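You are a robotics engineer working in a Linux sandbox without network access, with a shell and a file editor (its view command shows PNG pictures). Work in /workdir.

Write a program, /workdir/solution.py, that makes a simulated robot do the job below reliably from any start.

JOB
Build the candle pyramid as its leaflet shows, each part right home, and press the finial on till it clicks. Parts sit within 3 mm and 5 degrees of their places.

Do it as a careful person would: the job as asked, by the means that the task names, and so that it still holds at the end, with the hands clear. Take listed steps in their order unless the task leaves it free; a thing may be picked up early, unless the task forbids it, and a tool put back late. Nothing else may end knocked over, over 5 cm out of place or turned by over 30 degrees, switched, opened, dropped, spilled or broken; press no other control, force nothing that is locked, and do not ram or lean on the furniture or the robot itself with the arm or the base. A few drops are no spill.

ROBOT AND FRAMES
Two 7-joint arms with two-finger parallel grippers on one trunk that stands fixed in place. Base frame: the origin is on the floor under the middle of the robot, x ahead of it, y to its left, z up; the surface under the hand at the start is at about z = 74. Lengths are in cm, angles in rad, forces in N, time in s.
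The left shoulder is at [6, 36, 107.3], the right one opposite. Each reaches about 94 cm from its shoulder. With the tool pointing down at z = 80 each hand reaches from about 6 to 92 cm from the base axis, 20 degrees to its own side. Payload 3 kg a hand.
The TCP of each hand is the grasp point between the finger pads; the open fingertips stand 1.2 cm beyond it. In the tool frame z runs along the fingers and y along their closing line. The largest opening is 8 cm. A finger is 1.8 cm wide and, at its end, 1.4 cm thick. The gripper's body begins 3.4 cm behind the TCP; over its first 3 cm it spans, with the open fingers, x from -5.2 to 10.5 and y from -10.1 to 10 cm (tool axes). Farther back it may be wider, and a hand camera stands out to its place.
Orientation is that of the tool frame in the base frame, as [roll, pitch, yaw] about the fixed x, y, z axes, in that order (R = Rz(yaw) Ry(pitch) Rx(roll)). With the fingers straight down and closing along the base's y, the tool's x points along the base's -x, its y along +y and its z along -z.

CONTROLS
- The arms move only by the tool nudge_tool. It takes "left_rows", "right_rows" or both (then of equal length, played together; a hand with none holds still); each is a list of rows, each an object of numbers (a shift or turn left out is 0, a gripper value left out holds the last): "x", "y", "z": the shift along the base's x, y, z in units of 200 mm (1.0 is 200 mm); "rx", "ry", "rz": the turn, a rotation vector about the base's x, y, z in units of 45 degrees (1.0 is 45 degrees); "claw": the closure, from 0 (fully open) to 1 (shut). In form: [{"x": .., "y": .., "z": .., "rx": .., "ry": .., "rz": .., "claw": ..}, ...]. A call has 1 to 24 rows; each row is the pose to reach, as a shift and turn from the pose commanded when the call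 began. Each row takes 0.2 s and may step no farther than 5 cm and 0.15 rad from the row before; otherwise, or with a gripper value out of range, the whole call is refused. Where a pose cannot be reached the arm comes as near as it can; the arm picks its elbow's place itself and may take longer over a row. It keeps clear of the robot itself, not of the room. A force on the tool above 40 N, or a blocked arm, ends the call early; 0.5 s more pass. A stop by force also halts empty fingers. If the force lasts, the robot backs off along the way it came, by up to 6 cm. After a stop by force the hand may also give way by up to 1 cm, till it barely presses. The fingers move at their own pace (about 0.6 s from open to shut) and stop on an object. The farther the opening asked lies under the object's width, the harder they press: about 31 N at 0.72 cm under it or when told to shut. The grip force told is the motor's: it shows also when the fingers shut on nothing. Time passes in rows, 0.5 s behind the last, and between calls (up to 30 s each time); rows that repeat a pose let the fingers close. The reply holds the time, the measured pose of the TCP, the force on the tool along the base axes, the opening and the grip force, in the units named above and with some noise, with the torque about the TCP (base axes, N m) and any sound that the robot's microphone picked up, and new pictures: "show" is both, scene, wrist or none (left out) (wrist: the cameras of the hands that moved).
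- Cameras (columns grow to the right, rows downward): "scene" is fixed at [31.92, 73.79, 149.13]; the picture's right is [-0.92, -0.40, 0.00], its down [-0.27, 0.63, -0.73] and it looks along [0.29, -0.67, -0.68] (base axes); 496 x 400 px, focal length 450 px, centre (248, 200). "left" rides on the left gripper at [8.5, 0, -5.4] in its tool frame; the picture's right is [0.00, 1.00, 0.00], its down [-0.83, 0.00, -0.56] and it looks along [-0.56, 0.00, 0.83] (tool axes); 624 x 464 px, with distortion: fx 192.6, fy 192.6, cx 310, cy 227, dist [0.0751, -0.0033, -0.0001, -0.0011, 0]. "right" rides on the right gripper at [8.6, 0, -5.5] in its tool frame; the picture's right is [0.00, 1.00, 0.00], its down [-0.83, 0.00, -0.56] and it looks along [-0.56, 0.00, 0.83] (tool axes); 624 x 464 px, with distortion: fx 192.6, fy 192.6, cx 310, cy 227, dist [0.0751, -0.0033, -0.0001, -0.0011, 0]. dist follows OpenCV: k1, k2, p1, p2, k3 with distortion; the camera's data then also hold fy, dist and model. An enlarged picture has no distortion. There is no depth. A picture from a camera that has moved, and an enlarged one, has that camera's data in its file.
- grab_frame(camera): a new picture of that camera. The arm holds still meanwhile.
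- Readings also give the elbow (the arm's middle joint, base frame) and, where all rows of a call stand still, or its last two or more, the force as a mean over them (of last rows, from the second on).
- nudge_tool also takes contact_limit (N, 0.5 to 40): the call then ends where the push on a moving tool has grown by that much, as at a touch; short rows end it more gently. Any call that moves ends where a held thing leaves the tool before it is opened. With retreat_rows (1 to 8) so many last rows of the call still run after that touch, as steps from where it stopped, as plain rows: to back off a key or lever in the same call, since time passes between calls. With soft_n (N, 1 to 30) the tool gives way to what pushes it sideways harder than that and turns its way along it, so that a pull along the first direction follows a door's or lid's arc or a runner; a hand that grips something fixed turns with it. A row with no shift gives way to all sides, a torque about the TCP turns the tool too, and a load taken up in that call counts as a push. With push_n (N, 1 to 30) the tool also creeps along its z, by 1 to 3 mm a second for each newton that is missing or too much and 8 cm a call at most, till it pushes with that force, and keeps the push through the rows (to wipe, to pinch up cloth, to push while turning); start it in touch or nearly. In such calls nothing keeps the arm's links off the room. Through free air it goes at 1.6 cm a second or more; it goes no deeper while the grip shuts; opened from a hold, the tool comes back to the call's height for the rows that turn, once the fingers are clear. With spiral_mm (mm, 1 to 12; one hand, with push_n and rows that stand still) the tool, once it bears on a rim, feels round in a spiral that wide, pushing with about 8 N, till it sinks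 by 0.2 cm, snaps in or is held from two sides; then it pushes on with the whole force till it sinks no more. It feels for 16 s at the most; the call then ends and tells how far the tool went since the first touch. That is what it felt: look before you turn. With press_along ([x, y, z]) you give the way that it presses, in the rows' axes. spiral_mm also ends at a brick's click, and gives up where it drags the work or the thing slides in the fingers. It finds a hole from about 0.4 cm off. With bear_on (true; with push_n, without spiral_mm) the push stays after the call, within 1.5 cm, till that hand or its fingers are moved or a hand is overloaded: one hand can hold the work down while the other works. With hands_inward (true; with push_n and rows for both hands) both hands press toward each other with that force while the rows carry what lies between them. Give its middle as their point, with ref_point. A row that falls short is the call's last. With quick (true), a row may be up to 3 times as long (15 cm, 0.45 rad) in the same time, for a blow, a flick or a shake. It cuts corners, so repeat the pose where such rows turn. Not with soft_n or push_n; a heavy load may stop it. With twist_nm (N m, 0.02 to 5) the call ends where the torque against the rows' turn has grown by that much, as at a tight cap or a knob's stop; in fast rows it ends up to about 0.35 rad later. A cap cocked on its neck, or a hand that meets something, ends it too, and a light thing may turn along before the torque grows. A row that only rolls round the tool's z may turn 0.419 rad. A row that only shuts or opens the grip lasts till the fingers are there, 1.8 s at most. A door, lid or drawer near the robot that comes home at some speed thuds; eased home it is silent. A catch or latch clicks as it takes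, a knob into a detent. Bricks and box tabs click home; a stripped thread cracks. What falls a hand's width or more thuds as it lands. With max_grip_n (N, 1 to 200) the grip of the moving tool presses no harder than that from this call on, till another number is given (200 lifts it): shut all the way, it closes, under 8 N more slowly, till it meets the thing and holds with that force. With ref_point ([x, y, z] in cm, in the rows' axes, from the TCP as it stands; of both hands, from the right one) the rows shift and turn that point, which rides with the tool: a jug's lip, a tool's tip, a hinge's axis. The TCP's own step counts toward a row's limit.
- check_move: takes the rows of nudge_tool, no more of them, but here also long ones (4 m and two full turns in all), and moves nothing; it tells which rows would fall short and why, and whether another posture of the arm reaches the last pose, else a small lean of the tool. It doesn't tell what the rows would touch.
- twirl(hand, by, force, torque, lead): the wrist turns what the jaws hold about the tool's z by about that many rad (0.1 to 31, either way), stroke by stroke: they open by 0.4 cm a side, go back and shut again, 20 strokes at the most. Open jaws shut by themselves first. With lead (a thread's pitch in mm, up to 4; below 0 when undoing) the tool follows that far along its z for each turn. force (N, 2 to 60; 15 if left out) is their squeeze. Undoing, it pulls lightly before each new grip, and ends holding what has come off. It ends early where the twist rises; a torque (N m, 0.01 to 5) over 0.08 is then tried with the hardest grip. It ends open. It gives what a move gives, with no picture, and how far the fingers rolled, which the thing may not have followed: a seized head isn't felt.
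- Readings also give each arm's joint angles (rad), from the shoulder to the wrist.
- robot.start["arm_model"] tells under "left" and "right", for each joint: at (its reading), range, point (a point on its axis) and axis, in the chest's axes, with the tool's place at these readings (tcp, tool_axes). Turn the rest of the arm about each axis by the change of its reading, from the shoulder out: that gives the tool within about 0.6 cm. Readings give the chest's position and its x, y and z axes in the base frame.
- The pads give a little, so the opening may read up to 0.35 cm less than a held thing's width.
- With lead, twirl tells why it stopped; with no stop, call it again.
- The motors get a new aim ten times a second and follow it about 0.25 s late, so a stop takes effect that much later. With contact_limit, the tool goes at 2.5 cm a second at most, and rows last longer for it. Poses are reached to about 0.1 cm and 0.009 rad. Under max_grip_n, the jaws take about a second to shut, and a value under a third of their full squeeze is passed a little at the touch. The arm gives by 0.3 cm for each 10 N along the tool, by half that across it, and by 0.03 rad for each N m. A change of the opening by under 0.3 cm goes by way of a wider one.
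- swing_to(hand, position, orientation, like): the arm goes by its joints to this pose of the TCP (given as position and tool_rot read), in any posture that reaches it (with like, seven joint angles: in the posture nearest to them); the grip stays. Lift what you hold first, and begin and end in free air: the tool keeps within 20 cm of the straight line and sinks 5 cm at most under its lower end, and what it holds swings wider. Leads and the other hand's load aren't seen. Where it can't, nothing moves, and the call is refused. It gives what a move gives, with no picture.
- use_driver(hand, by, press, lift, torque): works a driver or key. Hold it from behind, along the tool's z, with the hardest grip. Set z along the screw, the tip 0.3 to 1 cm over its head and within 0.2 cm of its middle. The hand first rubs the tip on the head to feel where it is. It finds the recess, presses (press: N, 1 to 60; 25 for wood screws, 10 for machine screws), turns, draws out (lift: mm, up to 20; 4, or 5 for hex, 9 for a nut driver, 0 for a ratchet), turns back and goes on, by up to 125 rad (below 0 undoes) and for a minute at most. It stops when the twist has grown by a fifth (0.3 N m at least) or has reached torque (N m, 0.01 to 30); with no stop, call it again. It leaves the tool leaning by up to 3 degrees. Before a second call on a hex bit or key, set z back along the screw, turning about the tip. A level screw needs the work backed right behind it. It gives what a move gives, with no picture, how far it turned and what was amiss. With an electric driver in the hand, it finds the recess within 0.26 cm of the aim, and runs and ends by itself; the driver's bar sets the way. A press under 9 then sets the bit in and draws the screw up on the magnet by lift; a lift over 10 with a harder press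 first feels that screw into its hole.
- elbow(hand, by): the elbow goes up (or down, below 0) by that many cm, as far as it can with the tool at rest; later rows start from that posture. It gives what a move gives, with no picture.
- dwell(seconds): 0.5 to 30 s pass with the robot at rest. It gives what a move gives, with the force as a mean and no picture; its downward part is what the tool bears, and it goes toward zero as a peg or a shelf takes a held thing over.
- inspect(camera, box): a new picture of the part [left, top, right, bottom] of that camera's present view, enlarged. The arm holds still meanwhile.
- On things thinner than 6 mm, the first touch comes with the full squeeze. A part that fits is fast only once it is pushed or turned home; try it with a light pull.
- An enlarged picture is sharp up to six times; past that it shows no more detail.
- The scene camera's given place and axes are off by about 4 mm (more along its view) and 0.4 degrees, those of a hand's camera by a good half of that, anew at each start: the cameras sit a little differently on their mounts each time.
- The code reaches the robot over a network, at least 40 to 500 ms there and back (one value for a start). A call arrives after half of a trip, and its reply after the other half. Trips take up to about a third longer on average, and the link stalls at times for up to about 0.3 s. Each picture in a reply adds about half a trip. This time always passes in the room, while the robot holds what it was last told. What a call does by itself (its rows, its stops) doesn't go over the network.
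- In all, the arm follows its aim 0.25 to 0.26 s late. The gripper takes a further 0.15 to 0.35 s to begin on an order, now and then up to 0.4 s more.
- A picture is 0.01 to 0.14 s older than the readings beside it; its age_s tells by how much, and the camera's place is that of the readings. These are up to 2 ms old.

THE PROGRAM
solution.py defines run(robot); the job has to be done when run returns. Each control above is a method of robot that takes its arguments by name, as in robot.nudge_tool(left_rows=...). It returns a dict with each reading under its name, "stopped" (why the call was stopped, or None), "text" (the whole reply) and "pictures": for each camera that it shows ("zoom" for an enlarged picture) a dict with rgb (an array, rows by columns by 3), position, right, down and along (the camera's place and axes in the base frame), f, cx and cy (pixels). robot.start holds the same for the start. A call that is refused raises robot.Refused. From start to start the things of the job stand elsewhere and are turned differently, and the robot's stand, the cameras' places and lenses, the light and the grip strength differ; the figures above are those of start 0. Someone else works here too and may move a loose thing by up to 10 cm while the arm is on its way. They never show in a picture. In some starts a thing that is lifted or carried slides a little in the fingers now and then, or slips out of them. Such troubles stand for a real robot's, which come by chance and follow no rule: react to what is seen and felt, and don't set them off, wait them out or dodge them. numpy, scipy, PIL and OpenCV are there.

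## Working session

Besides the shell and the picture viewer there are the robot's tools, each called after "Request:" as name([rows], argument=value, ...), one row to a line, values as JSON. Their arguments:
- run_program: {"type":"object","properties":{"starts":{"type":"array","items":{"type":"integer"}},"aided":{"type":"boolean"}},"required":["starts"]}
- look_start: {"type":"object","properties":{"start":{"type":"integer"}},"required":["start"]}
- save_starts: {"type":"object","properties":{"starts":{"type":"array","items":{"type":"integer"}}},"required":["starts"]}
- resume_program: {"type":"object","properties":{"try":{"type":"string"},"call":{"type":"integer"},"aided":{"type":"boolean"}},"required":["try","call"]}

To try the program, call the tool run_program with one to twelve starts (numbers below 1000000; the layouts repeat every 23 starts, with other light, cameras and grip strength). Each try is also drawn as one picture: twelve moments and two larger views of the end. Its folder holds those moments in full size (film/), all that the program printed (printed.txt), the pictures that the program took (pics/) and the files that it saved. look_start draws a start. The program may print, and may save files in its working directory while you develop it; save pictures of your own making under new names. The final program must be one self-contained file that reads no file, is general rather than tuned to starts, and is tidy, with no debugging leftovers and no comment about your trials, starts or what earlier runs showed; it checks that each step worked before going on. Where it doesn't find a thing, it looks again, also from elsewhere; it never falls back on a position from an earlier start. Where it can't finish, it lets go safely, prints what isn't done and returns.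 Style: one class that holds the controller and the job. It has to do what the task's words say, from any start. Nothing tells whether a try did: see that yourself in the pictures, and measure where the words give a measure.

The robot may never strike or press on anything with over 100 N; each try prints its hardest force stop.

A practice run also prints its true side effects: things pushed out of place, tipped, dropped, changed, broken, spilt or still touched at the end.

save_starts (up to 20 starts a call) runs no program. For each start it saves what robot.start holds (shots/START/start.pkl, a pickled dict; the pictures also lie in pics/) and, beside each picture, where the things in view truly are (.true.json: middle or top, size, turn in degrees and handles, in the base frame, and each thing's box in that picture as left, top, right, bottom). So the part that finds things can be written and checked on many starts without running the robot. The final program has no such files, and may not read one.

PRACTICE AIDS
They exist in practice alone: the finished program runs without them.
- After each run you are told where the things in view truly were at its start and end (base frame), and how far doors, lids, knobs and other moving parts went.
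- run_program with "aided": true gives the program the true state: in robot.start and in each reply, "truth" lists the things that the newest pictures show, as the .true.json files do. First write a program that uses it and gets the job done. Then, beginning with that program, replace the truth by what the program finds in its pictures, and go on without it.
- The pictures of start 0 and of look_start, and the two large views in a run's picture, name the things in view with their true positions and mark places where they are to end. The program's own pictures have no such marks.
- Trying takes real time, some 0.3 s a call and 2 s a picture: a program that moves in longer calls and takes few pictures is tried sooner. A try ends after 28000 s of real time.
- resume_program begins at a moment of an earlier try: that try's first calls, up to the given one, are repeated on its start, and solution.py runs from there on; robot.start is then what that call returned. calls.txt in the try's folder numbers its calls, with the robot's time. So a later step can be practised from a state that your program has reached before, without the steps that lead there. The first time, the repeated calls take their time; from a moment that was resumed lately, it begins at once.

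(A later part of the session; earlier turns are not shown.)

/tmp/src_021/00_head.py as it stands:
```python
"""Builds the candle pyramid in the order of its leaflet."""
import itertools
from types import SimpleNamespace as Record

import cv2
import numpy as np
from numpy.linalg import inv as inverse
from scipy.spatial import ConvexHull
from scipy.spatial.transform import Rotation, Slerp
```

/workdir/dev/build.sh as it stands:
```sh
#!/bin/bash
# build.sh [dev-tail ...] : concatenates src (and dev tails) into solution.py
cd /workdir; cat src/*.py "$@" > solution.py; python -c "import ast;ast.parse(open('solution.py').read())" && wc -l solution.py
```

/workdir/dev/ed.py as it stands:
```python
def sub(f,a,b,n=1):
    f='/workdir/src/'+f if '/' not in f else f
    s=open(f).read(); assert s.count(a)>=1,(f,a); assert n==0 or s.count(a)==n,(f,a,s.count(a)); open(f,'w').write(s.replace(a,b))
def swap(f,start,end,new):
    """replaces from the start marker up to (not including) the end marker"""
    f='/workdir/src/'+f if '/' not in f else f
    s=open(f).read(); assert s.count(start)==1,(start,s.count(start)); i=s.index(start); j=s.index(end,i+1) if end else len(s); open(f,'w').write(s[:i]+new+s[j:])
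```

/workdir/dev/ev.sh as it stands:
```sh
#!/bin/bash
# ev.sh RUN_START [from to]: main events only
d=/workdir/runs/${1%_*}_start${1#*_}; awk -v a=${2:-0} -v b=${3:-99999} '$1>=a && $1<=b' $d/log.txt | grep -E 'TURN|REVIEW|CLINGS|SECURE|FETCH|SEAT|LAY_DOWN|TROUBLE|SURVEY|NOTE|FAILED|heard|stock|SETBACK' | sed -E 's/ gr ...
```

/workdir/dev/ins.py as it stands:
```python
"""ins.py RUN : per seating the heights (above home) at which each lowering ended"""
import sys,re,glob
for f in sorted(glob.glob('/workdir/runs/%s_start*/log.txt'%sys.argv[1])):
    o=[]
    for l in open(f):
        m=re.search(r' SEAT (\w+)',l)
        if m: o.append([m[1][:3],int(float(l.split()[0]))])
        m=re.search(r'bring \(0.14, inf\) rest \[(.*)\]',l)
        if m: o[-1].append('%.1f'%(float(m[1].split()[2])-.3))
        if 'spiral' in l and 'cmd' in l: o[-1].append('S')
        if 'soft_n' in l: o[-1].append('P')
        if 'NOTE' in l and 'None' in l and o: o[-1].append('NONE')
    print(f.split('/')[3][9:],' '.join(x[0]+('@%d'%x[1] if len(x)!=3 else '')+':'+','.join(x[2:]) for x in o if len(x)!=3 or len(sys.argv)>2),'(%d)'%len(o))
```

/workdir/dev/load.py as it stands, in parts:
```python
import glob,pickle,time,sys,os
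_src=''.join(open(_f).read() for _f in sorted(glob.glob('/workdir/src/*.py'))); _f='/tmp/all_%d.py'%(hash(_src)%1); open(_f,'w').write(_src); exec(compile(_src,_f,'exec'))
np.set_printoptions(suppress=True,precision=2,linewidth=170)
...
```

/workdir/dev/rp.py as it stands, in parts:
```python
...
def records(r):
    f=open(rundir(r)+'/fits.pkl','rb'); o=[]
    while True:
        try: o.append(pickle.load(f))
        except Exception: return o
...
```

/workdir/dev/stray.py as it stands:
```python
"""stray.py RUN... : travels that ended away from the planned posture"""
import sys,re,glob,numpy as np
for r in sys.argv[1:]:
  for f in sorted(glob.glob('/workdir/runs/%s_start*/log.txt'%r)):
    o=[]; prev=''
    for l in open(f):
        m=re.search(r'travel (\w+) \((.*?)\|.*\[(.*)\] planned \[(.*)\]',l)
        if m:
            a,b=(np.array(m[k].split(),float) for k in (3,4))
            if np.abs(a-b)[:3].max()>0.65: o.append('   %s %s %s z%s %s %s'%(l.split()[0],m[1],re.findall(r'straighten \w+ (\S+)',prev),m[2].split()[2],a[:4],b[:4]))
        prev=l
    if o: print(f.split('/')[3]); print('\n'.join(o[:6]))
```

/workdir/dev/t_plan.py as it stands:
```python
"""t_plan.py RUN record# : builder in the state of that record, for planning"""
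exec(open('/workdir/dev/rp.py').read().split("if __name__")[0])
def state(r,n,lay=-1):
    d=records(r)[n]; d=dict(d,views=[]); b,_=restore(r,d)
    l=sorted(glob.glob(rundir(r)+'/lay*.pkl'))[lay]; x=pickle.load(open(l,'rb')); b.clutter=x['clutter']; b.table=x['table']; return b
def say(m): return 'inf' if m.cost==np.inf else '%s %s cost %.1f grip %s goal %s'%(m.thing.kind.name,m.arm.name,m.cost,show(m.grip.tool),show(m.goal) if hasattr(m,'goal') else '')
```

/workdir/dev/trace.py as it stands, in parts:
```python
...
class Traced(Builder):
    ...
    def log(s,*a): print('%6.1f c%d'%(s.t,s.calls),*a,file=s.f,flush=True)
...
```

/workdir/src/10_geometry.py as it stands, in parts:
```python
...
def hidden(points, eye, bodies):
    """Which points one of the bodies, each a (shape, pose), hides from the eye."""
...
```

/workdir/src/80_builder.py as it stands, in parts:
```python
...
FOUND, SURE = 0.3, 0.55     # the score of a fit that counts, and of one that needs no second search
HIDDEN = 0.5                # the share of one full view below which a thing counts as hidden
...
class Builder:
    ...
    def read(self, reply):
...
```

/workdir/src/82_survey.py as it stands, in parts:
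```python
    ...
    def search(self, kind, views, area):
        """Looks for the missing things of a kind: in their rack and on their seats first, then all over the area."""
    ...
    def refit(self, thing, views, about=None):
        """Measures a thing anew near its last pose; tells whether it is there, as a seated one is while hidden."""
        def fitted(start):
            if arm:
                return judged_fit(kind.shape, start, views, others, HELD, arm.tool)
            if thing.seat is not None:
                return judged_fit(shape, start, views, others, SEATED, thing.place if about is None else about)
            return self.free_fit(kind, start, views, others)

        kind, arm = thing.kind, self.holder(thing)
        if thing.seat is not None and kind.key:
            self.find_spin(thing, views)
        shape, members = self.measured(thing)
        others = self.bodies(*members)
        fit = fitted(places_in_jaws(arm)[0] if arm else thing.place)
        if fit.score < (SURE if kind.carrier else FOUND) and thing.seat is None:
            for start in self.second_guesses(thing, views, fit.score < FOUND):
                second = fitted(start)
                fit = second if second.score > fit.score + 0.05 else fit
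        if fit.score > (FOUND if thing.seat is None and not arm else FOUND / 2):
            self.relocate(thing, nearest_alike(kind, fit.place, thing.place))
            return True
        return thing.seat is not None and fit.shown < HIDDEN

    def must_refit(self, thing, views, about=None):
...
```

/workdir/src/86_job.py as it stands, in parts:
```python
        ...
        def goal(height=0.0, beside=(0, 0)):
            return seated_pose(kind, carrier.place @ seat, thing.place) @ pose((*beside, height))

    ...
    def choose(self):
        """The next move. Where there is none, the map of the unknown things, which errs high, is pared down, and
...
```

View /tmp/a.png

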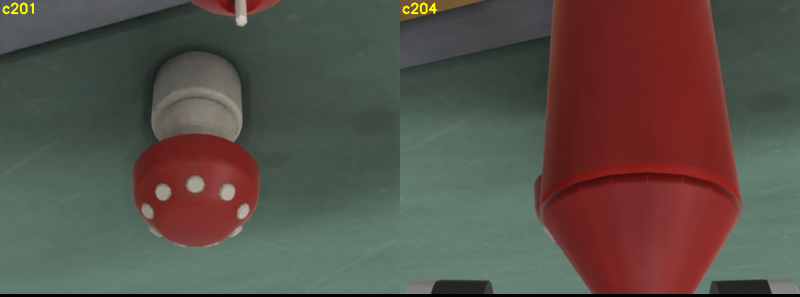

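```bash
cd /workdir && python - <<'E'
exec(open('/workdir/dev/ed.py').read())
sub('82_survey.py','''        """Measures a thing anew near its last pose; tells whether it is there, as a seated one is while hidden."""''',
'''        """Measures a thing anew near its last pose; tells whether it is there, as it is taken to be while hidden."""''')
sub('82_survey.py','''        if fit.score < (SURE if kind.carrier else FOUND) and thing.seat is None:
''','''        if thing.seat is None and fit.shown < HIDDEN / 3:
            return True
        if thing.seat is None and fit.score < (SURE if kind.carrier else FOUND):
''')
E
for r in 192 193; do grep -n -i -B3 -A3 "overload\|force on\|stopped" runs/031_start$r/log.txt | cut -c1-260 | head -12; done
cat > /tmp/sh.py <<'E'
import glob,re
for d in sorted(glob.glob('runs/02[5-9]_start*')+glob.glob('runs/03[0-9]_start*')):
    try: L=open(d+'/log.txt').read().split('\n')
    except: continue
    for l in L:
        m=re.search(r"fit#\d+ (.*?) (loose|held) (OK|FAILED) \[(.*?)\] sh ([\d.]+)",l)
        if m and float(m.group(5))<0.25: print(d[5:],l[:150])
E
python /tmp/sh.py | head -40
```

```text
642-1133.0 c647    travel right (55.45 -26.70 80.29 | 172.6 -0.3 -135.9) [ 0.3  0.4 -0.1  2.3  0.3  0.5 -0.9] planned [ 0.1  0.4  0.   2.3  0.2  0.5 -0.8]
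643-1133.0 c648   fit#217 vane held OK ['0.23/0.28', '0.20/0.24', '0.12/0.17', '0.13/0.19'] sh 0.7 d [ 0.02  0.14 -0.12] [ 0.7 -0.1 -0.5] (54.07 -28.28 79.07 | -37.0 7.7 44.5)
644-1135.4 c649    bring () rest [ 0.09 -0.17 -0.04] 0.5 deg
645:1138.1 c650    cmd r 13 {'contact_limit': 5} (55.56 -27.09 77.12 | 172.4 -0.4 -135.8) F [-0.5, -0.7, -0.9] w 1.18 18.9 stopped in row 10 (right hand): the force on the tool passed its limit at 40 N (the readings are from after the stop); the commanded pose
646-1138.1 c650    bring (0.2,) rest [ 0.08 -0.08  0.82] 0.5 deg
647-1139.5 c651    cmd r 2 {} (55.58 -27.07 77.16 | 172.4 -0.4 -135.8) F [-0.8, -0.3, 0.1] w 2.24 0.1
648-1139.5 c652   free vane [0.69 0.35 0.36]
596- 935.0 c590    travel left (53.30 34.88 83.75 | -164.4 -7.4 134.8) [ 0.3  0.3 -0.3  2.3  0.3  0.9 -1. ] planned [ 0.   0.3 -0.   2.3  0.2  0.8 -0.9]
597- 935.0 c591   fit#200 vane loose OK ['0.70/0.72', '0.04/0.06', '0.63/0.78'] sh 1.1 d [-0.03 -0.05  0.05] [ 0.8 -0.7 -0.2] (51.10 36.11 75.91 | -35.4 7.2 -45.5)
598- 939.1 c594   fit#201 vane loose OK ['0.68/0.70', '0.06/0.10', '0.62/0.77'] sh 1.0 d [0.01 0.01 0.01] [-0.3  0.5 -0.1] (51.10 36.12 75.92 | -36.0 7.3 -45.7)
599: 944.2 c597    cmd l 2 {} (53.05 34.95 77.09 | -165.1 -7.3 134.4) F [-0.8, 0.2, 3.5] w 1.16 16.4 stopped in row 1 (left hand): the force on the tool passed its limit at 40 N (the readings are from after the stop); the commanded pose is now the measured one
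600- 946.1 c598   SECURE vane 1.26
601- 947.6 c599    cmd l 2 {} (52.98 34.97 80.42 | -165.0 -7.3 134.4) F [-0.5, -0.1, 0.1] w 0.73 0.1
602- 947.6 c599 TROUBLE RuntimeError('the vane slipped out of the fingers')
025_start103 1958.1 c1062   fit#365 vane held OK ['0.64/0.82'] [0.82] sh 0.2 d [ 0.06 -0.08  0.19] [-2.2 -1.5 -0.5] (63.53 21.31 79.31 | -15.5 10.7 134.2)
025_start104  473.2 c216   fit#91 toadstool loose OK ['0.38/0.56', '0.20/0.35', '0.04/0.10'] [0.56] sh 0.1 d [-0.05  0.03  0.  ] [0.8 0.7 0.1] (92.81 37.43 74.04 |
025_start114  138.1 c57   fit#27 vane held OK ['0.50/0.62', '0.63/0.75', '0.13/0.24', '0.18/0.30'] [0.62] sh 0.2 d [-0.12  0.13  0.26] [-2.9 -1.9  0.1] (83.12 7.81
025_start114  152.0 c61   fit#28 vane held OK ['0.64/0.80'] [0.8] sh 0.2 d [-0.09  0.15  0.14] [ 1.2  1.4 -0.7] (51.29 33.63 80.08 | -22.3 9.8 -45.9)
026_start121 1164.7 c561   fit#194 vane held OK ['0.60/0.74'] sh 0.2 d [0.08 0.04 0.21] [ 0.4  0.7 -0. ] (86.66 19.71 78.79 | -22.2 8.7 -22.0)
026_start121 1174.2 c563   fit#195 vane held OK ['0.67/0.79'] sh 0.2 d [ 0.06 -0.03 -0.01] [ 0.  -0.1 -0. ] (57.68 47.18 79.06 | -15.7 7.7 -44.9)
026_start126 1427.2 c715   fit#218 vane loose FAILED ['0.00/0.02', '0.05/0.21', '0.01/0.20'] sh 0.2 d [0. 0. 0.] [0. 0. 0.] (61.78 -35.00 84.56 | 0.0 71.6 180.0)
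026_start126 1618.5 c782   fit#253 vane loose OK ['0.02/0.13', '0.66/0.71', '0.38/0.42', '0.24/0.32'] sh 0.2 d [-1.85 -6.76 -7.11] [ 49.5 -38.8  19.8] (58.15 -42.3
027_start158  988.9 c575   fit#203 vane held OK ['0.35/0.45', '0.12/0.21', '0.18/0.37', '0.18/0.28'] sh 0.2 d [ 0.1  0.  -0.1] [-0.6 -1.8  0.3] (52.66 -21.55 78.52
029_start167 1137.8 c520   fit#169 vane held OK ['0.60/0.72'] sh 0.2 d [0.06 0.1  0.22] [ 0.4  0.8 -0.3] (86.72 19.79 78.76 | -21.5 8.3 -22.5)
029_start167 1146.5 c522   fit#170 vane held OK ['0.63/0.76'] sh 0.2 d [-0.01 -0.05 -0.02] [ 0.3  0.1 -0.3] (57.60 43.62 78.95 | -16.3 8.2 -90.2)
030_start179 1431.2 c796   fit#291 vane held OK ['0.60/0.73'] sh 0.2 d [ 0.23  0.12 -0.16] [-0.1  1.5  0.2] (56.87 -33.30 79.15 | -176.6 3.2 -151.5)
031_start173  469.2 c204   fit#72 toadstool loose FAILED ['0.29/0.50', '0.32/0.51', '0.28/0.48', '0.28/0.48', '0.16/0.39'] sh 0.1 d [0. 0. 0.] [0. 0. 0.] (92.83 37
031_start173  564.2 c238   fit#98 toadstool loose FAILED ['0.00/0.00', '0.08/0.39', '0.11/0.43', '0.02/0.13'] sh 0.0 d [0. 0. 0.] [-0. -0. -0.] (92.93 37.49 74.07 
031_start190  956.2 c497   fit#165 vane held OK ['0.60/0.72'] sh 0.2 d [0.02 0.08 0.22] [-0.4  1.3  0.2] (86.57 20.01 78.85 | -23.1 8.7 -22.1)
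031_start190  963.2 c499   fit#166 vane held OK ['0.66/0.78'] sh 0.2 d [ 0.   -0.13 -0.03] [-0.  -0.2  0. ] (57.44 43.39 78.95 | -21.7 7.8 -89.6)
031_start191 1155.3 c718   fit#236 vane held OK ['0.59/0.72'] sh 0.2 d [-0.04 -0.05  0.16] [-0.7 -0.6 -0.9] (77.13 -32.39 79.72 | -21.8 8.4 132.7)
```

```bash
cd /workdir && python - <<'E'
exec(open('/workdir/dev/ed.py').read())
sub('82_survey.py','''        if thing.seat is None and fit.shown < HIDDEN / 3:
            return True
        if thing.seat is None and fit.score < (SURE if kind.carrier else FOUND):
''','''        unseen = fit.shown < (HIDDEN / 3 if thing.seat is None else HIDDEN)
        if thing.seat is None and fit.score < (SURE if kind.carrier else FOUND):
''')
sub('82_survey.py',"        return thing.seat is not None and fit.shown < HIDDEN\n","        return unseen\n")
E
grep -n "def refit" -A28 src/82_survey.py | tail -16; for r in runs/031_*; do echo $r $(grep -c CLINGS $r/log.txt) $(grep -c "LAY_DOWN" $r/log.txt) $(grep -c " FETCH" $r/log.txt) $(grep -c straighten $r/log.txt); done; python dev/ins.py 031 | head -30 | cut -c1-200; python dev/stray.py 031 | head
```

```text
179-        others = self.bodies(*members)
180-        fit = fitted(places_in_jaws(arm)[0] if arm else thing.place)
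181-        unseen = fit.shown < (HIDDEN / 3 if thing.seat is None else HIDDEN)
182-        if thing.seat is None and fit.score < (SURE if kind.carrier else FOUND):
183-            for start in self.second_guesses(thing, views, fit.score < FOUND):
184-                second = fitted(start)
185-                fit = second if second.score > fit.score + 0.05 else fit
186-        if fit.score > (FOUND if thing.seat is None and not arm else FOUND / 2):
187-            self.relocate(thing, nearest_alike(kind, fit.place, thing.place))
188-            return True
189-        return unseen
190-
191-    def must_refit(self, thing, views, about=None):
192-        if not self.refit(thing, views, about):
193-            raise RuntimeError(f'the {thing.kind.name} is not where it was expected')
194-
runs/031_start173 3 4 25 28
runs/031_start180 0 3 22 28
runs/031_start184 1 2 20 24
runs/031_start185 0 0 19 17
runs/031_start186 0 2 21 22
runs/031_start187 0 1 22 31
runs/031_start188 1 5 24 32
runs/031_start190 3 4 23 30
runs/031_start191 2 4 24 29
runs/031_start192 2 4 23 25
runs/031_start193 0 1 21 31
runs/031_start194 0 3 22 35
173 bri@1150:3.3,0.0 (19)
180 van@1211:1.0,-0.1 (19)
184 van@904:1.3,-0.0 van@1009:1.2,-0.0 (17)
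185  (19)
186  (19)
187 hub@858:2.8,-0.1 van@1222:1.1,-0.1 (19)
188 pil@853:1.2,1.3,-0.0 van@1246:1.2,0.0 van@1403:1.2,-0.0 (19)
190 fir@300:1.1,-0.0 can@616:1.2,0.0 hub@882:2.9,2.9,-0.0 (19)
191 can@414:1.4,0.7 hub@757:2.8,-0.0 van@811:1.3,1.3,1.2,-0.0 van@864:1.3,0.1 van@946:1.0,-0.0 van@998:1.2,-0.1 fin@1198:0.3,NONE (20)
192 can@382:1.3,-0.0 van@1068:1.2,-0.1 van@1163:1.1,-0.0 (19)
193  (19)
194 can@534:1.4,0.0 van@899:1.1,-0.0 van@1028:1.2,-0.0 van@1078:1.1,-0.1 fin@1136:0.2,NONE (20)
031_start173
   1065.2 left ['-0.1'] z96.11 [0.6 0.4 0.  2.3] [-1.3 -1.2  1.8  2.2]
031_start184
   1177.5 left ['8.3'] z94.63 [-0.4  0.   0.7  2.5] [ 0.3  0.  -0.   2.5]
031_start190
   171.8 left [] z99.03 [0.3 0.1 0.2 2.3] [-1.2 -0.7  1.6  2.4]
   407.6 left ['0.1'] z99.77 [-0.8  0.2  1.   2.3] [0.1 0.1 0.1 2.3]
   1178.6 left ['-0.1'] z98.46 [ 0.9  0.3 -0.6  2. ] [0.1 0.2 0.2 2. ]
   1178.6 left [] z98.46 [ 0.9  0.3 -0.6  2. ] [0.1 0.2 0.2 2. ]
```

```bash
cd /workdir && dev/ev.sh 031_180 140 520; dev/ev.sh 031_188 | grep -v NOTE | cut -c1-110 | head -70
```

```text
 157.3 SEAT toadstool right cost 1.3 seat 0  goal (71.86 12.32 77.07 | 0.0 0.0 -12.6)
 194.3   NOTE toadstool 0 off [0.1  0.04 0.01] 1.0 deg
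 194.3 FETCH acorn right cost 2.7 seat 0  goal (76.95 7.55 77.16 | 0.0 0.2 76.8)
 220.2 SEAT acorn right cost 1.3 seat 0  goal (76.95 7.55 77.16 | 0.0 0.2 76.8)
 255.4   NOTE acorn 0 off [ 0.07  0.08 -0.01] 0.9 deg
 255.4 FETCH fir tree left cost 5.7 seat 0  goal (78.54 14.32 77.09 | -0.0 -0.0 -103.4)
 276.9 SEAT fir tree left cost 4.2 seat 0  goal (78.54 14.32 77.09 | -0.0 -0.0 -118.4)
 312.2   NOTE fir tree 0 off [ 0.07 -0.07  0.05] 0.0 deg
 312.2 FETCH candle left cost 1.4 seat 3  goal (81.05 18.23 76.30 | -0.0 0.0 -117.9)
 338.9 SEAT candle left cost 0.0 seat 3  goal (81.05 18.23 76.30 | -0.0 0.0 -102.9)
 361.7   NOTE candle 3 off [0.06 0.   0.03] 0.7 deg
 361.7 FETCH candle left cost 0.0 seat 1  goal (70.00 17.85 76.30 | -0.1 -0.0 -42.9)
 383.0 SEAT candle left cost 0.0 seat 0  goal (70.48 4.68 76.31 | -0.0 0.1 47.1)
 422.8   NOTE candle 0 off [-0.01 -0.06  0.03] 0.2 deg
 422.8 FETCH candle left cost 0.0 seat 1  goal (69.98 17.80 76.31 | -0.1 -0.0 -42.9)
 447.7 SEAT candle left cost 0.0 seat 1  goal (69.98 17.80 76.31 | -0.1 -0.0 -42.9)
 479.7   NOTE candle 1 off [-0.02 -0.03 -0.01] 0.3 deg
 479.7 FETCH candle left cost 1.7 seat 2  goal (81.52 5.09 76.30 | -0.1 -0.1 -12.9)
 505.7 SEAT candle left cost 1.5 seat 2  goal (81.52 5.09 76.30 | -0.1 -0.1 -12.9)
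   0.0 SURVEY
  24.0 stock#0 missing []
  61.2 REVIEW
  61.2 stock#24 missing []
  71.8 FETCH vane left cost 31.5 seat None aside goal (66.29 -13.70 75.97 | -16.0 8.0 0.0)
 114.2 LAY_DOWN vane left cost 9.6 seat None aside goal (66.31 -13.89 76.06 | -37.0 8.0 0.0)
 134.1 FETCH turntable left cost 0.0 seat 0  goal (70.44 8.84 76.36 | 0.1 0.0 -86.5)
 163.0 SEAT turntable left cost 0.0 seat 0  goal (70.44 8.84 76.36 | 0.1 -0.0 -26.5)
 195.5 FETCH fir tree right cost 3.2 seat 0  goal (74.04 7.05 77.15 | -0.1 0.0 108.6)
 221.9 SEAT fir tree right cost 1.5 seat 0  goal (74.04 7.05 77.15 | -0.1 0.0 108.6)
 264.8 FETCH toadstool left cost 8.6 seat None  goal (60.00 35.00 74.83 | 0.0 0.0 -90.0)
 313.0 LAY_DOWN toadstool left cost 7.8 seat None  goal (60.00 35.00 74.83 | 0.0 0.0 -90.0)
 332.4 FETCH toadstool left cost 1.6 seat 0  goal (70.06 12.84 77.16 | -0.0 0.2 -128.9)
 357.3 SEAT toadstool left cost 1.3 seat 0  goal (70.06 12.84 77.16 | -0.0 0.2 -128.9)
 396.4 FETCH candle left cost 7.1 seat None aside goal (67.50 -20.00 74.80 | 0.0 0.0 150.0)
 436.5 LAY_DOWN candle left cost 6.3 seat None aside goal (67.50 -20.00 74.80 | 0.0 0.0 150.0)
 463.9 TURN turntable left -90 cost 9.0
 507.4 FETCH acorn left cost 6.2 seat 0  goal (68.18 12.16 77.15 | 0.2 0.1 -84.8)
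 545.0 SEAT acorn left cost 1.3 seat 0  goal (68.18 12.16 77.15 | 0.1 0.1 -99.8)
 584.8 FETCH candle left cost 0.0 seat 2  goal (76.70 14.75 76.40 | 0.0 0.1 -161.5)
 612.3 SEAT candle left cost 0.0 seat 2  goal (76.70 14.75 76.40 | 0.0 0.1 -146.5)
 647.2 FETCH candle right cost 0.0 seat 1  goal (64.23 2.96 76.37 | 0.0 0.0 -176.6)
 673.6 SEAT candle right cost 0.0 seat 1  goal (64.23 2.96 76.37 | -0.0 -0.0 3.4)
 706.8 FETCH candle left cost 0.0 seat 3  goal (63.54 13.95 76.33 | -0.0 0.1 -176.6)
 731.1 SEAT candle left cost 0.0 seat 3  goal (63.54 13.95 76.33 | 0.0 -0.1 3.4)
 769.1 FETCH candle left cost 0.0 seat 0  goal (77.36 3.66 76.39 | -0.0 -0.0 168.2)
 792.9 SEAT candle left cost 0.0 seat 0  goal (77.36 3.66 76.39 | -0.0 0.0 -71.8)
 830.5 FETCH pillar left cost 0.0 seat 0  goal (70.92 1.10 74.86 | 0.0 0.0 -131.8)
 853.9 SEAT pillar left cost 0.0 seat 0  goal (70.92 1.10 74.86 | 0.0 0.0 -131.8)
 894.8 FETCH pillar left cost 0.2 seat 1  goal (70.03 16.67 74.85 | 0.1 -0.0 -41.6)
 918.5 SEAT pillar left cost 0.0 seat 1  goal (70.03 16.67 74.85 | 0.1 -0.0 -41.6)
 944.1 FETCH bridge bar right cost 3.5 seat 0  goal (70.43 8.83 87.18 | -0.0 -0.0 93.4)
 966.6 SEAT bridge bar right cost 2.2 seat 0  goal (70.43 8.83 87.18 | -0.0 -0.0 93.4)
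1006.2 FETCH hub right cost 1.0 seat 0  goal (70.53 8.85 90.43 | -0.0 0.3 34.8)
1027.7 SEAT hub right cost 0.3 seat 0  goal (70.53 8.85 90.43 | -0.3 0.1 -40.2)
1062.4 FETCH vane right cost 17.9 seat None aside goal (76.19 -22.27 75.60 | -84.0 -6.0 180.0)
1094.6 LAY_DOWN vane right cost 9.6 seat None aside goal (66.37 -19.16 76.12 | -46.0 8.0 -45.0)
1119.3 FETCH vane right cost 4.4 seat 4  goal (68.57 8.13 92.25 | 0.1 0.0 -160.1)
1146.3 LAY_DOWN vane right cost 10.5 seat None  goal (56.39 -35.38 75.26 | -41.0 8.0 -45.0)
1165.1 FETCH vane right cost 6.3 seat 1  goal (72.33 9.49 92.25 | -0.1 -0.0 19.9)
1191.5 SEAT vane right cost 1.2 seat 1  goal (72.33 9.49 92.25 | -0.1 -0.0 19.9)
1214.5   CLINGS vane [0.12 0.15 0.04]
1222.7 FETCH vane left cost 1.8 seat 4  goal (68.61 8.13 92.34 | -0.5 -1.2 -159.7)
1246.8 SEAT vane left cost 1.2 seat 5  goal (70.15 6.86 92.31 | -1.3 -0.2 -99.7)
1282.8 FETCH vane right cost 2.2 seat 3  goal (69.00 10.16 92.43 | -0.2 -1.8 138.4)
1305.3 SEAT vane right cost 0.1 seat 3  goal (69.00 10.16 92.43 | -0.2 -1.8 138.4)
1336.2 FETCH vane right cost 4.2 seat 4  goal (68.54 8.19 92.31 | -0.5 -0.4 -161.7)
1357.1 SEAT vane right cost 1.2 seat 4  goal (68.54 8.19 92.31 | -0.5 -0.4 -161.7)
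1383.0 FETCH vane right cost 4.6 seat 0  goal (71.85 7.41 92.31 | 1.3 -0.5 -43.4)
1403.3 SEAT vane right cost 1.3 seat 0  goal (71.85 7.41 92.31 | 1.3 -0.5 -43.4)
1433.6 FETCH vane right cost 4.6 seat 2  goal (70.96 10.75 92.38 | -0.5 -1.4 75.7)
1453.6 SEAT vane right cost 4.0 seat 2  goal (70.96 10.75 92.38 | -0.5 -1.4 75.7)
1485.3 FETCH finial right cost 1.0 seat 0  goal (70.48 8.80 92.36 | 0.1 -0.2 31.2)
1505.8 SEAT finial right cost 0.5 seat 0  goal (70.48 8.80 92.36 | -0.1 -0.2 76.2)
1531.4    heard: snap TOUCH 14 
1559.5 REVIEW
```

```bash
cd /workdir && export OMP_NUM_THREADS=1; cat > /tmp/t2.py <<'E'
exec(open('/workdir/dev/t_plan.py').read())
recs=records('030_180')
free=[i for i,d in enumerate(recs) if abs(d['t']-271.8)<.2][-1]; held=[i for i,d in enumerate(recs) if abs(d['t']-294.9)<.2][-1]
F,H=state('030_180',free,0),state('030_180',held,0)
for a,b in zip(F.arms,H.arms): b.trail=a.trail
for k in range(8):
    b=(F,H)[k%2]; m=b.choose(); print(k,say(m),getattr(m,'seat','turn'),flush=True)
    if hasattr(m,'places'): break
    m.arm.trail+=[m.thing.place@m.aspect@m.grip.tool,m.goal@m.grip.tool]
E
timeout 500 python /tmp/t2.py
```

```text
0 acorn left cost 5.5 grip (0.16 0.00 3.18 | 180.0 -12.0 180.0) goal (79.58 12.59 77.03 | 0.0 0.3 61.3) 0
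1 acorn left cost 11.5 grip (0.23 0.00 3.17 | 180.0 -12.0 180.0) goal (52.50 5.00 73.89 | 0.0 0.0 -45.0) None
2 acorn left cost 5.5 grip (0.16 0.00 3.18 | 180.0 -12.0 180.0) goal (79.58 12.59 77.03 | 0.0 0.3 61.3) 0
3 acorn left cost 11.5 grip (0.23 0.00 3.17 | 180.0 -12.0 180.0) goal (52.50 5.00 73.89 | 0.0 0.0 -45.0) None
4 turntable left cost 4.4 grip (-0.00 0.00 13.90 | 180.0 0.0 180.0) goal  turn
```

```bash
cd /workdir && cat src/00_head.py src/10_geometry.py src/25_maps.py src/30_edges.py
```

```text
"""Builds the candle pyramid in the order of its leaflet."""
import contextlib
import itertools
import re
from types import SimpleNamespace as Record

import cv2
import numpy as np
from numpy.linalg import inv as inverse
from scipy.linalg import block_diag
from scipy.spatial import ConvexHull
from scipy.spatial.transform import Rotation, Slerp

# ---------------------------------------------------------------- poses and solids (cm, rad)
UP = np.array([0.0, 0.0, 1.0])


def pose(position=(0, 0, 0), turn=(0, 0, 0)):
    """4x4 pose from a position and a rotation vector."""
    result = np.eye(4)
    result[:3, :3] = cv2.Rodrigues(np.array(turn, float))[0]
    result[:3, 3] = position
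    return result


def spin(angle):
    return pose(turn=(0, 0, angle))


def moved(place, points):
    return points @ place[:3, :3].T + place[:3, 3]


def turn_of(place):
    return Rotation.from_matrix(place[..., :3, :3]).as_rotvec()


def shifted(place, shift=(0, 0, 0), turn=(0, 0, 0)):
    """The pose shifted, and turned about its own origin, along the outer axes."""
    result = pose(turn=turn) @ place
    result[:3, 3] = place[:3, 3] + shift
    return result


def raised(place, height):
    return shifted(place, height * UP)


def length(vectors):
    return np.sqrt(np.square(vectors).sum(-1))


def unit(vectors):
    vectors = np.asarray(vectors, float)
    return vectors / np.maximum(length(vectors), 1e-9)[..., None]


def angle_between(a, b):
    return np.arccos(np.clip((unit(a) * unit(b)).sum(-1), -1, 1))


def turn_between(a, b):
    """The angles by which two poses, or two stacks of poses, are turned against each other."""
    return np.arccos(np.clip(((a[..., :3, :3] * b[..., :3, :3]).sum((-2, -1)) - 1) / 2, -1, 1))


def wrapped(angle, period=2 * np.pi):
    return (angle + period / 2) % period - period / 2


def heading(place):
    return np.arctan2(place[1, 0], place[0, 0])


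def levelled(place, direction=UP):
    """The pose turned by the least amount that lays its z axis along the direction."""
    axis = place[:3, 2]
    return shifted(place, turn=unit(np.cross(axis, direction)) * angle_between(axis, direction))


def polar(radius, angles, height=0.0):
    return np.stack(np.broadcast_arrays(radius * np.cos(angles), radius * np.sin(angles), height), -1)


def circle(radius, corners=24):
    return polar(radius, np.arange(corners) * 2 * np.pi / corners)[:, :2]


def rectangle(x0, x1, y0, y1):
    return [(x0, y0), (x1, y0), (x1, y1), (x0, y1)]


def fractions(span, step):
    count = max(1, int(span / step + 0.537))
    return (np.arange(count) + 0.5) / count


def distance_table(outline):
    """Signed distance to a polygon on a grid, as (table, origin, cell)."""
    cell = max(0.04, np.ptp(outline, axis=0).max() / 160)
    origin = outline.min(0) - 1.5
    shape = ((outline.max(0) + 1.5 - origin) / cell).astype(int) + 1
    grid = origin + cell * np.moveaxis(np.indices(shape), 0, -1)
    nearest, inside = np.full(shape, np.inf), np.zeros(shape, bool)
    for a, b in zip(outline, np.roll(outline, -1, 0)):
        side, offset = b - a, grid - a
        along = np.clip(offset @ side / max(side @ side, 1e-12), 0, 1)
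        nearest = np.minimum(nearest, length(offset - along[..., None] * side))
        left = side[0] * offset[..., 1] - side[1] * offset[..., 0] > 0
        inside ^= ((a[1] <= grid[..., 1]) != (b[1] <= grid[..., 1])) & (left == (side[1] > 0))
    return np.where(inside, -nearest, nearest).astype(np.float32), origin, cell


def make_solid(edges, faces, outline, low, high, lathed, material, place, hollow):
    """edges: rows of point, tangent, two face normals and crease (1 convex, -1 concave, 0 smooth)."""
    def stacked(groups):
        return np.concatenate([np.stack(np.broadcast_arrays(*group), -2).reshape(-1, len(group), 3)
                               for group in groups]) @ place[:3, :3].T

    crease = np.concatenate([np.full(np.prod(np.broadcast(*e[:4]).shape) // 3, e[4]) for e in edges])
    edges, faces = stacked([e[:4] for e in edges]), stacked(faces)
    edges[:, 0] += place[:3, 3]
    faces[:, 0] += place[:3, 3]
    return Record(edges=edges, crease=crease, faces=faces, outline=outline, table=None, low=np.array(low),
                  high=np.array(high), lathed=lathed, material=material, local=inverse(place), hollow=hollow,
                  corners=edges[ConvexHull(edges[:, 0]).vertices, 0])


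def crease_of(side, following):
    if angle_between(side, following) < 0.45:
        return 0
    return 1 if side[0] * following[1] - side[1] * following[0] > 0 else -1


def lathe(material, profile, place=np.eye(4), step=0.2):
    """Solid of revolution about z; the profile runs in (radius, height) from the underside to the top."""
    profile = np.array(profile, float)
    sides = unit(np.diff(profile, axis=0))
    edges, faces = [], []
    for i, (a, b) in enumerate(zip(profile, profile[1:])):
        out, rise = sides[i][1], -sides[i][0]
        if i > 0 and a[0] > 0.05:
            ring = 2 * np.pi * fractions(max(6.3 * a[0], 20 * step), step)
            edges.append((polar(a[0], ring, a[1]), polar(1, ring + np.pi / 2), polar(out, ring, rise),
                          polar(sides[i - 1][1], ring, -sides[i - 1][0]), crease_of(sides[i - 1], sides[i])))
        if abs(out) > 0.1:
            ring, half = 2 * np.pi * fractions(48, 1), np.pi / 48
            line = a + fractions(length(b - a), step)[:, None] * (b - a)
            edges.append((polar(line[:, :1], ring, line[:, 1:]), polar(sides[i][0], ring, sides[i][1]),
                          polar(out, ring - half, rise), polar(out, ring + half, rise), 0))
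        for radius, height in a + fractions(length(b - a), 1.6 * step)[:, None] * (b - a):
            ring = 2 * np.pi * fractions(6.3 * radius, 1.6 * step)
            faces.append((polar(radius, ring, height), polar(out, ring, rise)))
    radius, heights = profile[:, 0].max(), profile[:, 1]
    outline = np.vstack([profile, profile[::-1] * [-1, 1]])
    return make_solid(edges, faces, outline, (-radius, -radius, heights.min()), (radius, radius, heights.max()),
                      True, material, place, False)


def prism(material, outline, bottom, top, place=np.eye(4), step=0.2, hollow=False):
    """A counter-clockwise outline drawn out along z; a hollow one only adds the rims of a hole."""
    outline = np.array(outline, float)
    corners = np.c_[outline, np.zeros(len(outline))]
    sides = np.roll(corners, -1, 0) - corners
    normals = np.cross(unit(sides), UP) * (-1 if hollow else 1)
    heights = (bottom + fractions(top - bottom, step) * (top - bottom))[:, None] * UP
    edges, faces = [], []
    for i, (corner, side, normal) in enumerate(zip(corners, sides, normals)):
        line = corner + fractions(length(side), step)[:, None] * side
        edges += [(line + top * UP, unit(side), normal, UP, 1), (line + bottom * UP, unit(side), normal, -UP, 1)]
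        if not hollow:
            edges.append((corner + heights, UP, normal, normals[i - 1], crease_of(sides[i - 1], side)))
            faces.append((line[::2, None] + heights[::2], normal))
    low, high = outline.min(0), outline.max(0)
    grid = np.array(list(itertools.product(*(a + fractions(b - a, 1.6 * step) * (b - a) for a, b in zip(low, high)))))
    grid = grid[[cv2.pointPolygonTest(outline.astype(np.float32), tuple(p), False) > 0 for p in grid]]
    faces += [(np.c_[grid, np.full(len(grid), z)], way * UP) for z, way in ((top, 1), (bottom, -1))]
    return make_solid(edges, faces, outline, (*low, bottom), (*high, top), False, material, place, hollow)


def block(material, x, y, z, place=np.eye(4), step=0.2):
    return prism(material, rectangle(*x, *y), *z, place, step)


def solid_distance(solid, points):
    """Signed distance of points, given in the solid's own axes."""
    if solid.table is None:
        solid.table = distance_table(solid.outline)
    table, origin, cell = solid.table
    x, y, z = points[..., 0], points[..., 1], points[..., 2]
    u, v = (np.hypot(x, y), z) if solid.lathed else (x, y)
    u, v = (u - origin[0]) / cell + 0.5, (v - origin[1]) / cell + 0.5
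    i, j = np.clip(u, 0, table.shape[0] - 1), np.clip(v, 0, table.shape[1] - 1)
    flat = table[i.astype(int), j.astype(int)] + cell * np.maximum(np.abs(u - i), np.abs(v - j))
    if solid.lathed:
        return flat
    axial = np.maximum(solid.low[2] - z, z - solid.high[2])
    return np.where((flat > 0) & (axial > 0), np.hypot(flat, axial), np.maximum(flat, axial))


def shape_distance(shape, points):
    return np.min([solid_distance(s, moved(s.local, points)) for s in shape.solids], 0)


def make_shape(*solids):
    """Unites solids, leaving out the edges and faces that lie within another of them."""
    shape = Record(solids=[s for s in solids if not s.hollow])
    holes = [s for s in solids if s.hollow]

    def outside(others, points):
        return np.all([np.ones(len(points), bool)] + [solid_distance(o, moved(o.local, points)) > 0 for o in others], 0)

    def rest(solid):
        return [] if solid.hollow else [o for o in shape.solids if o is not solid]

    kept = np.concatenate([outside(rest(s), s.edges[:, 0] - 0.06 * unit(s.edges[:, 2:].sum(1))) for s in solids])
    shape.edges = np.concatenate([s.edges for s in solids])[kept]
    shape.crease = np.concatenate([s.crease for s in solids])[kept]
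    kept = np.concatenate([outside(rest(s), s.faces[:, 0] + 0.05 * s.faces[:, 1])
                           & outside(holes, s.faces[:, 0] - 0.05 * s.faces[:, 1]) for s in shape.solids])
    shape.faces = np.concatenate([s.faces for s in shape.solids])[kept]
    shape.materials = np.concatenate([np.full(len(s.faces), s.material) for s in shape.solids])[kept]
    points = shape.edges[:, 0]
    shape.hull = points[ConvexHull(points).vertices]
    shape.middle = (points.min(0) + points.max(0)) / 2
    shape.radius = length(points - shape.middle).max()
    return shape


def hidden(points, eye, bodies):
    """Which points one of the bodies, each a (shape, pose), hides from the eye."""
    result = np.zeros(len(points), bool)
    rays = eye - points
    reach = length(rays)
    rays = rays / reach[:, None]
    for shape, place in bodies:
        offset = moved(place, shape.middle) - points
        along = np.clip((offset * rays).sum(1), 0, reach)
        passing = np.flatnonzero((length(offset - along[:, None] * rays) < shape.radius) & ~result)
        for solid in shape.solids if len(passing) else ():
            local = solid.local @ inverse(place)
            start, way = moved(local, points[passing]), rays[passing] @ local[:3, :3].T + 1e-9
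            ends = np.stack([(solid.low - start) / way, (solid.high - start) / way])
            enter, leave = np.maximum(ends.min(0).max(1), 0.05), np.minimum(ends.max(0).min(1), reach[passing] - 2.5)
            hit = np.flatnonzero(enter < leave)
            if len(hit):
                steps = enter[hit, None] + (leave - enter)[hit, None] * fractions(14, 1)
                depth = solid_distance(solid, start[hit, None] + steps[..., None] * way[hit, None]).min(1)
                result[passing[hit[depth < -0.035]]] = True
    return result


def outline_points(shape, place, eye, others=(), most=500):
    """Indices of the edge samples that show as lines from the eye."""
    sight = moved(inverse(place), eye) - shape.edges[:, 0]
    a, b = ((sight * shape.edges[:, k]).sum(1) > 0 for k in (2, 3))
    index = np.flatnonzero(np.where(a & b, shape.crease != 0, (a ^ b) & (shape.crease >= 0)))
    if len(index) > most:
        index = index[np.linspace(0, len(index) - 1, most).astype(int)]
    return index[~hidden(moved(place, shape.edges[index, 0]), eye, [(shape, place), *others])]


# ---------------------------------------------------------------- height maps of the table
TABLE_HEIGHT = 74.0
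MAP_ORIGIN, MAP_CELL, MAP_SHAPE = np.array([20.0, -75.0]), 0.25, (400, 640)
MAP_SPOTS = (MAP_ORIGIN + MAP_CELL * np.moveaxis(np.indices(MAP_SHAPE), 0, -1)).astype(np.float32)


def cells_of(points):
    return tuple(np.clip((points[..., k] - MAP_ORIGIN[k]) / MAP_CELL + 0.5, 0, MAP_SHAPE[k] - 1).astype(np.int32)
                 for k in (0, 1))


def height_at(heights, points):
    return heights[cells_of(points)]


def disc(radius):
    span = np.arange(-int(radius / MAP_CELL + 0.5), int(radius / MAP_CELL + 0.5) + 1) * MAP_CELL
    return np.uint8(np.hypot(span, span[:, None]) <= radius + MAP_CELL / 2)


def height_map(bodies, ground, ceiling=np.inf):
    """The top of the bodies over each cell, leaving out the solids that reach above the ceiling."""
    heights = np.full(MAP_SHAPE, -np.inf, np.float32)
    for shape, place in bodies:
        for solid in shape.solids:
            points = moved(place, np.vstack([solid.faces[:, 0], solid.edges[:, 0]]))
            if points[:, 2].max() < ceiling:
                np.maximum.at(heights, cells_of(points), points[:, 2])
    return np.maximum(cv2.morphologyEx(np.maximum(heights, 0), cv2.MORPH_CLOSE, np.ones((5, 5))), ground)


# ---------------------------------------------------------------- fitting a shape to pictures
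def pixels_of(view, points):
    """Image coordinates and depths of points in a view."""
    local = (points - view.place[:3, 3]) @ view.place[:3, :3]
    depth = np.maximum(local[..., 2], 0.5)
    return view.f * local[..., :2] / depth[..., None] + view.centre, depth


def in_picture(view, pixels, border=2):
    return np.all((pixels >= border) & (pixels <= np.array(view.image.shape[1::-1]) - 1 - border), -1)


def sampled(image, pixels):
    flat = pixels.reshape(-1, pixels.shape[-2], 2).astype(np.float32)
    values = cv2.remap(image, flat, None, cv2.INTER_LINEAR, borderMode=cv2.BORDER_REPLICATE)
    return values.reshape(pixels.shape[:-1] + image.shape[2:])


def edge_matches(view, shape, place, index, reach):
    """The strongest picture edges within reach (cm) across each of the shape's edge samples."""
    points = moved(place, shape.edges[index, 0])
    pixels, depth = pixels_of(view, points)
    along = pixels_of(view, points + 0.01 * shape.edges[index, 1] @ place[:3, :3].T)[0] - pixels
    good = in_picture(view, pixels, 4) & (length(along) * depth / view.f > 0.0025)
    if good.sum() < 6:
        return None
    points, pixels, along, cell = points[good], pixels[good], unit(along[good]), depth[good] / view.f
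    across = along[:, ::-1] * [-1, 1]
    stride = max(1.0, reach / np.median(cell) / 24)
    count = int(reach / np.median(cell) / stride) + 4
    offsets = np.arange(-count, count + 1) * stride
    line = pixels[:, None] + offsets[:, None] * across[:, None]
    tones = np.mean([sampled(view.image, line + k * 1.5 * along[:, None]) for k in (-1, 0, 1)], 0)
    slope = length(tones[:, 2:] - tones[:, :-2])
    before, peak, after = slope[:, :-2], slope[:, 1:-1], slope[:, 2:]
    strength = peak / (tones[:, 2:-2].mean(-1) + 40) * ((peak > before) & (peak >= after))
    found = offsets[2:-2] + stride * 0.5 * (before - after) / np.minimum(before + after - 2 * peak, -1e-6)
    best = np.argsort(-strength, 1)[:, :5]
    strength, found = np.take_along_axis(strength, best, 1), np.take_along_axis(found, best, 1)
    normals = np.c_[across, -((pixels - view.centre) * across).sum(1) / view.f] @ view.place[:3, :3].T
    return Record(points=points, normals=normals, offsets=found * cell[:, None], cell=cell,
                  weights=strength ** 2 / (strength ** 2 + 0.09 ** 2))


def nearest_edges(matches, expected, spread):
    """Soft choice of each sample's edge around the expected offset, as (offset, weight)."""
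    spread = np.maximum(spread, 0.7 * matches.cell)
    likely = matches.weights * np.exp(-0.5 * ((matches.offsets - expected[:, None]) / spread[:, None]) ** 2)
    sharp = likely ** 2
    offset = (sharp * matches.offsets).sum(1) / np.maximum(sharp.sum(1), 1e-12)
    return offset, likely.max(1) ** 2 / (likely.max(1) + 0.1) / (spread / 0.02) ** 2


def joined(records):
    return Record(**{key: np.concatenate([vars(r)[key] for r in records]) for key in vars(records[0])})


def pose_rates(matches, origin):
    """How each sample moves across its edge when the shape shifts, or turns about the origin."""
    return np.c_[matches.normals, np.cross(matches.points - origin, matches.normals)]


def solve_matches(matches, rates, stiffness, drift, reach):
    """The step that best lays the samples on their edges within reach, held back by a prior."""
    step = np.zeros(rates.shape[1])
    for spread in np.geomspace(reach / 2, max(reach / 6, 0.015), 6):
        offset, weight = nearest_edges(matches, rates @ step, spread)
        weighted = rates.T * weight / 0.06 ** 2
        step = np.linalg.solve(weighted @ rates + stiffness, weighted @ offset - stiffness @ drift)
    return step


def stiffness_of(spreads, about):
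    """The prior of a pose that may shift along and turn about the axes of another by the spreads."""
    basis = np.kron(np.eye(2), about[:3, :3])
    return basis @ np.diag(1 / np.square(spreads)) @ basis.T


def fit_shape(shape, start, views, others, reach, spreads, about=None):
    """Refines a pose on the views' edges. spreads: how far it may shift along and turn about the axes of a
    pose, by default those of the base frame through its middle."""
    first = middle = pose(moved(start, shape.middle)) if about is None else about
    stiffness, centring = stiffness_of(spreads, first), inverse(start) @ first
    place, fine = start, False
    for attempt in itertools.count():
        if attempt == 0 or fine:
            shown = [outline_points(shape, place, v.place[:3, 3], [*others, *v.hands]) for v in views]
        found = [edge_matches(v, shape, place, index, reach) for v, index in zip(views, shown)]
        if not any(found):
            return Record(place=start, quality=0.0)
        matches = joined([m for m in found if m])
        rates = pose_rates(matches, middle[:3, 3])
        drift = np.r_[middle[:3, 3] - first[:3, 3], turn_of(middle @ inverse(first))]
        step = solve_matches(matches, rates, stiffness, drift, reach)
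        middle = shifted(middle, step[:3], step[3:])
        place = middle @ inverse(centring)
        if fine:
            break
        fine, reach = reach < 0.2, reach / 1.8
    misses = (matches.offsets - (rates @ step)[:, None]) / np.maximum(0.035, 0.9 * matches.cell[:, None])
    return Record(place=place, quality=(matches.weights * np.exp(-0.5 * misses ** 2)).max(1).mean())


def register(view, anchor, bodies, others):
    """Shifts a view till it agrees with the anchor view on where the bodies are, each given with its shape, its
    place, and the spreads and the pose about which it may move; moves the bodies to suit."""
    stiffness = block_diag(*[stiffness_of(body.spreads, body.about) for body in bodies], np.eye(3) / 0.15 ** 2)
    total = np.zeros(len(stiffness))
    for reach in .5, .3, .2, .12:
        found, rates = [], []
        for (k, body), seen in itertools.product(enumerate(bodies), (anchor, view)):
            covers = [*others, *seen.hands, *[(b.shape, b.place) for b in bodies if b is not body]]
            index = outline_points(body.shape, body.place, seen.place[:3, 3], covers)
            matches = edge_matches(seen, body.shape, body.place, index, reach)
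            if matches:
                own = np.kron(np.eye(len(bodies))[k], pose_rates(matches, body.about[:3, 3]))
                rates.append(np.c_[own, -matches.normals * (seen is view)])
                found.append(matches)
        if not found:
            return
        step = solve_matches(joined(found), np.vstack(rates), stiffness, total, reach)
        total, view.place = total + step, shifted(view.place, step[-3:])
        for body, motion in zip(bodies, step[:-3].reshape(-1, 2, 3)):
            body.place = shifted(body.about, *motion) @ inverse(body.about) @ body.place


def calibrate(arms, views, base):
    """Finds from the base's edges how the cameras sit on the hands and how the arms lie to each other; updates
    the arms and the views, and returns the base's pose."""
    stiffness = np.diag(1 / np.square([2, 2, .2, .003, .003, .1, *[.25, .25, .5, .005, .005, .005] * 2, .06, .06, .06]))
    total = np.r_[np.zeros(6), np.ravel([(a.correction[:3, 3], turn_of(a.correction)) for a in arms]), arms[1].shift]
    for reach in 1, .7, .5, .3, .2, .12, .1:
        found, rates = [], []
        for view in views:
            eye, k = view.place[:3, 3], view.arm is arms[1]
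            matches = edge_matches(view, BASE.shape, base, outline_points(BASE.shape, base, eye, view.hands), reach)
            if matches:
                camera = -pose_rates(matches, eye) @ np.kron(np.eye(2), view.place[:3, :3])
                own = pose_rates(matches, base[:3, 3])
                rates.append(np.c_[own, camera * (1 - k), camera * k, -matches.normals * k])
                found.append(matches)
        step = solve_matches(joined(found), np.vstack(rates), stiffness, total, reach)
        total, base = total + step, shifted(base, step[:3], step[3:6])
        arms[0].correction, arms[1].correction = (pose(*values) for values in total[6:18].reshape(2, 2, 3))
        arms[1].shift = total[18:]
        for view in views:
            view.place = shifted(view.given @ view.arm.correction, view.arm.shift)
    for arm in arms:
        own = [view for view in views if view.arm is arm]
        rates = np.vstack([np.c_[view.reading[:3, :3], np.eye(3)] for view in own] + [0.1 * np.eye(6)[3:]])
        offsets = np.ravel([view.given[:3, 3] - view.reading[:3, 3] for view in own] + [np.zeros(3)])
        arm.bias = np.linalg.lstsq(rates, offsets, rcond=None)[0][3:]
    return base
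```

```bash
cd /workdir && cat > dev/unused.py <<'E'
import ast,glob,re,collections
src=''.join(open(f).read() for f in sorted(glob.glob('/workdir/src/*.py'))); t=ast.parse(src)
words=collections.Counter(re.findall(r'[A-Za-z_]\w*',re.sub(r'""".*?"""|#.*?\n','',src,flags=re.S)))
print('once:',[w for w,n in words.items() if n==1 and any(isinstance(x,(ast.FunctionDef,ast.ClassDef)) and x.name==w or isinstance(x,ast.Name) and x.id==w and isinstance(x.ctx,ast.Store) or isinstance(x,ast.alias) and x.name==w for x in ast.walk(t))])
for f in ast.walk(t):
    if isinstance(f,ast.FunctionDef):
        st={x.id for x in ast.walk(f) if isinstance(x,ast.Name) and isinstance(x.ctx,ast.Store)}|{a.arg for a in f.args.args}
        ld={x.id for x in ast.walk(f) if isinstance(x,ast.Name) and isinstance(x.ctx,ast.Load)}
        u=st-ld-{'_','self'}
        if u: print(f.name,u)
print('long',[i+1 for i,l in enumerate(src.split('\n')) if len(l)>120])
E
python dev/unused.py
```

```text
once: ['SimpleNamespace', 'inv', '__init__', 'run']
long []
```

```bash
cd /workdir && cp -r src bak/src_031 && dev/build.sh dev/trace.py
```

```text
2425 solution.py
```

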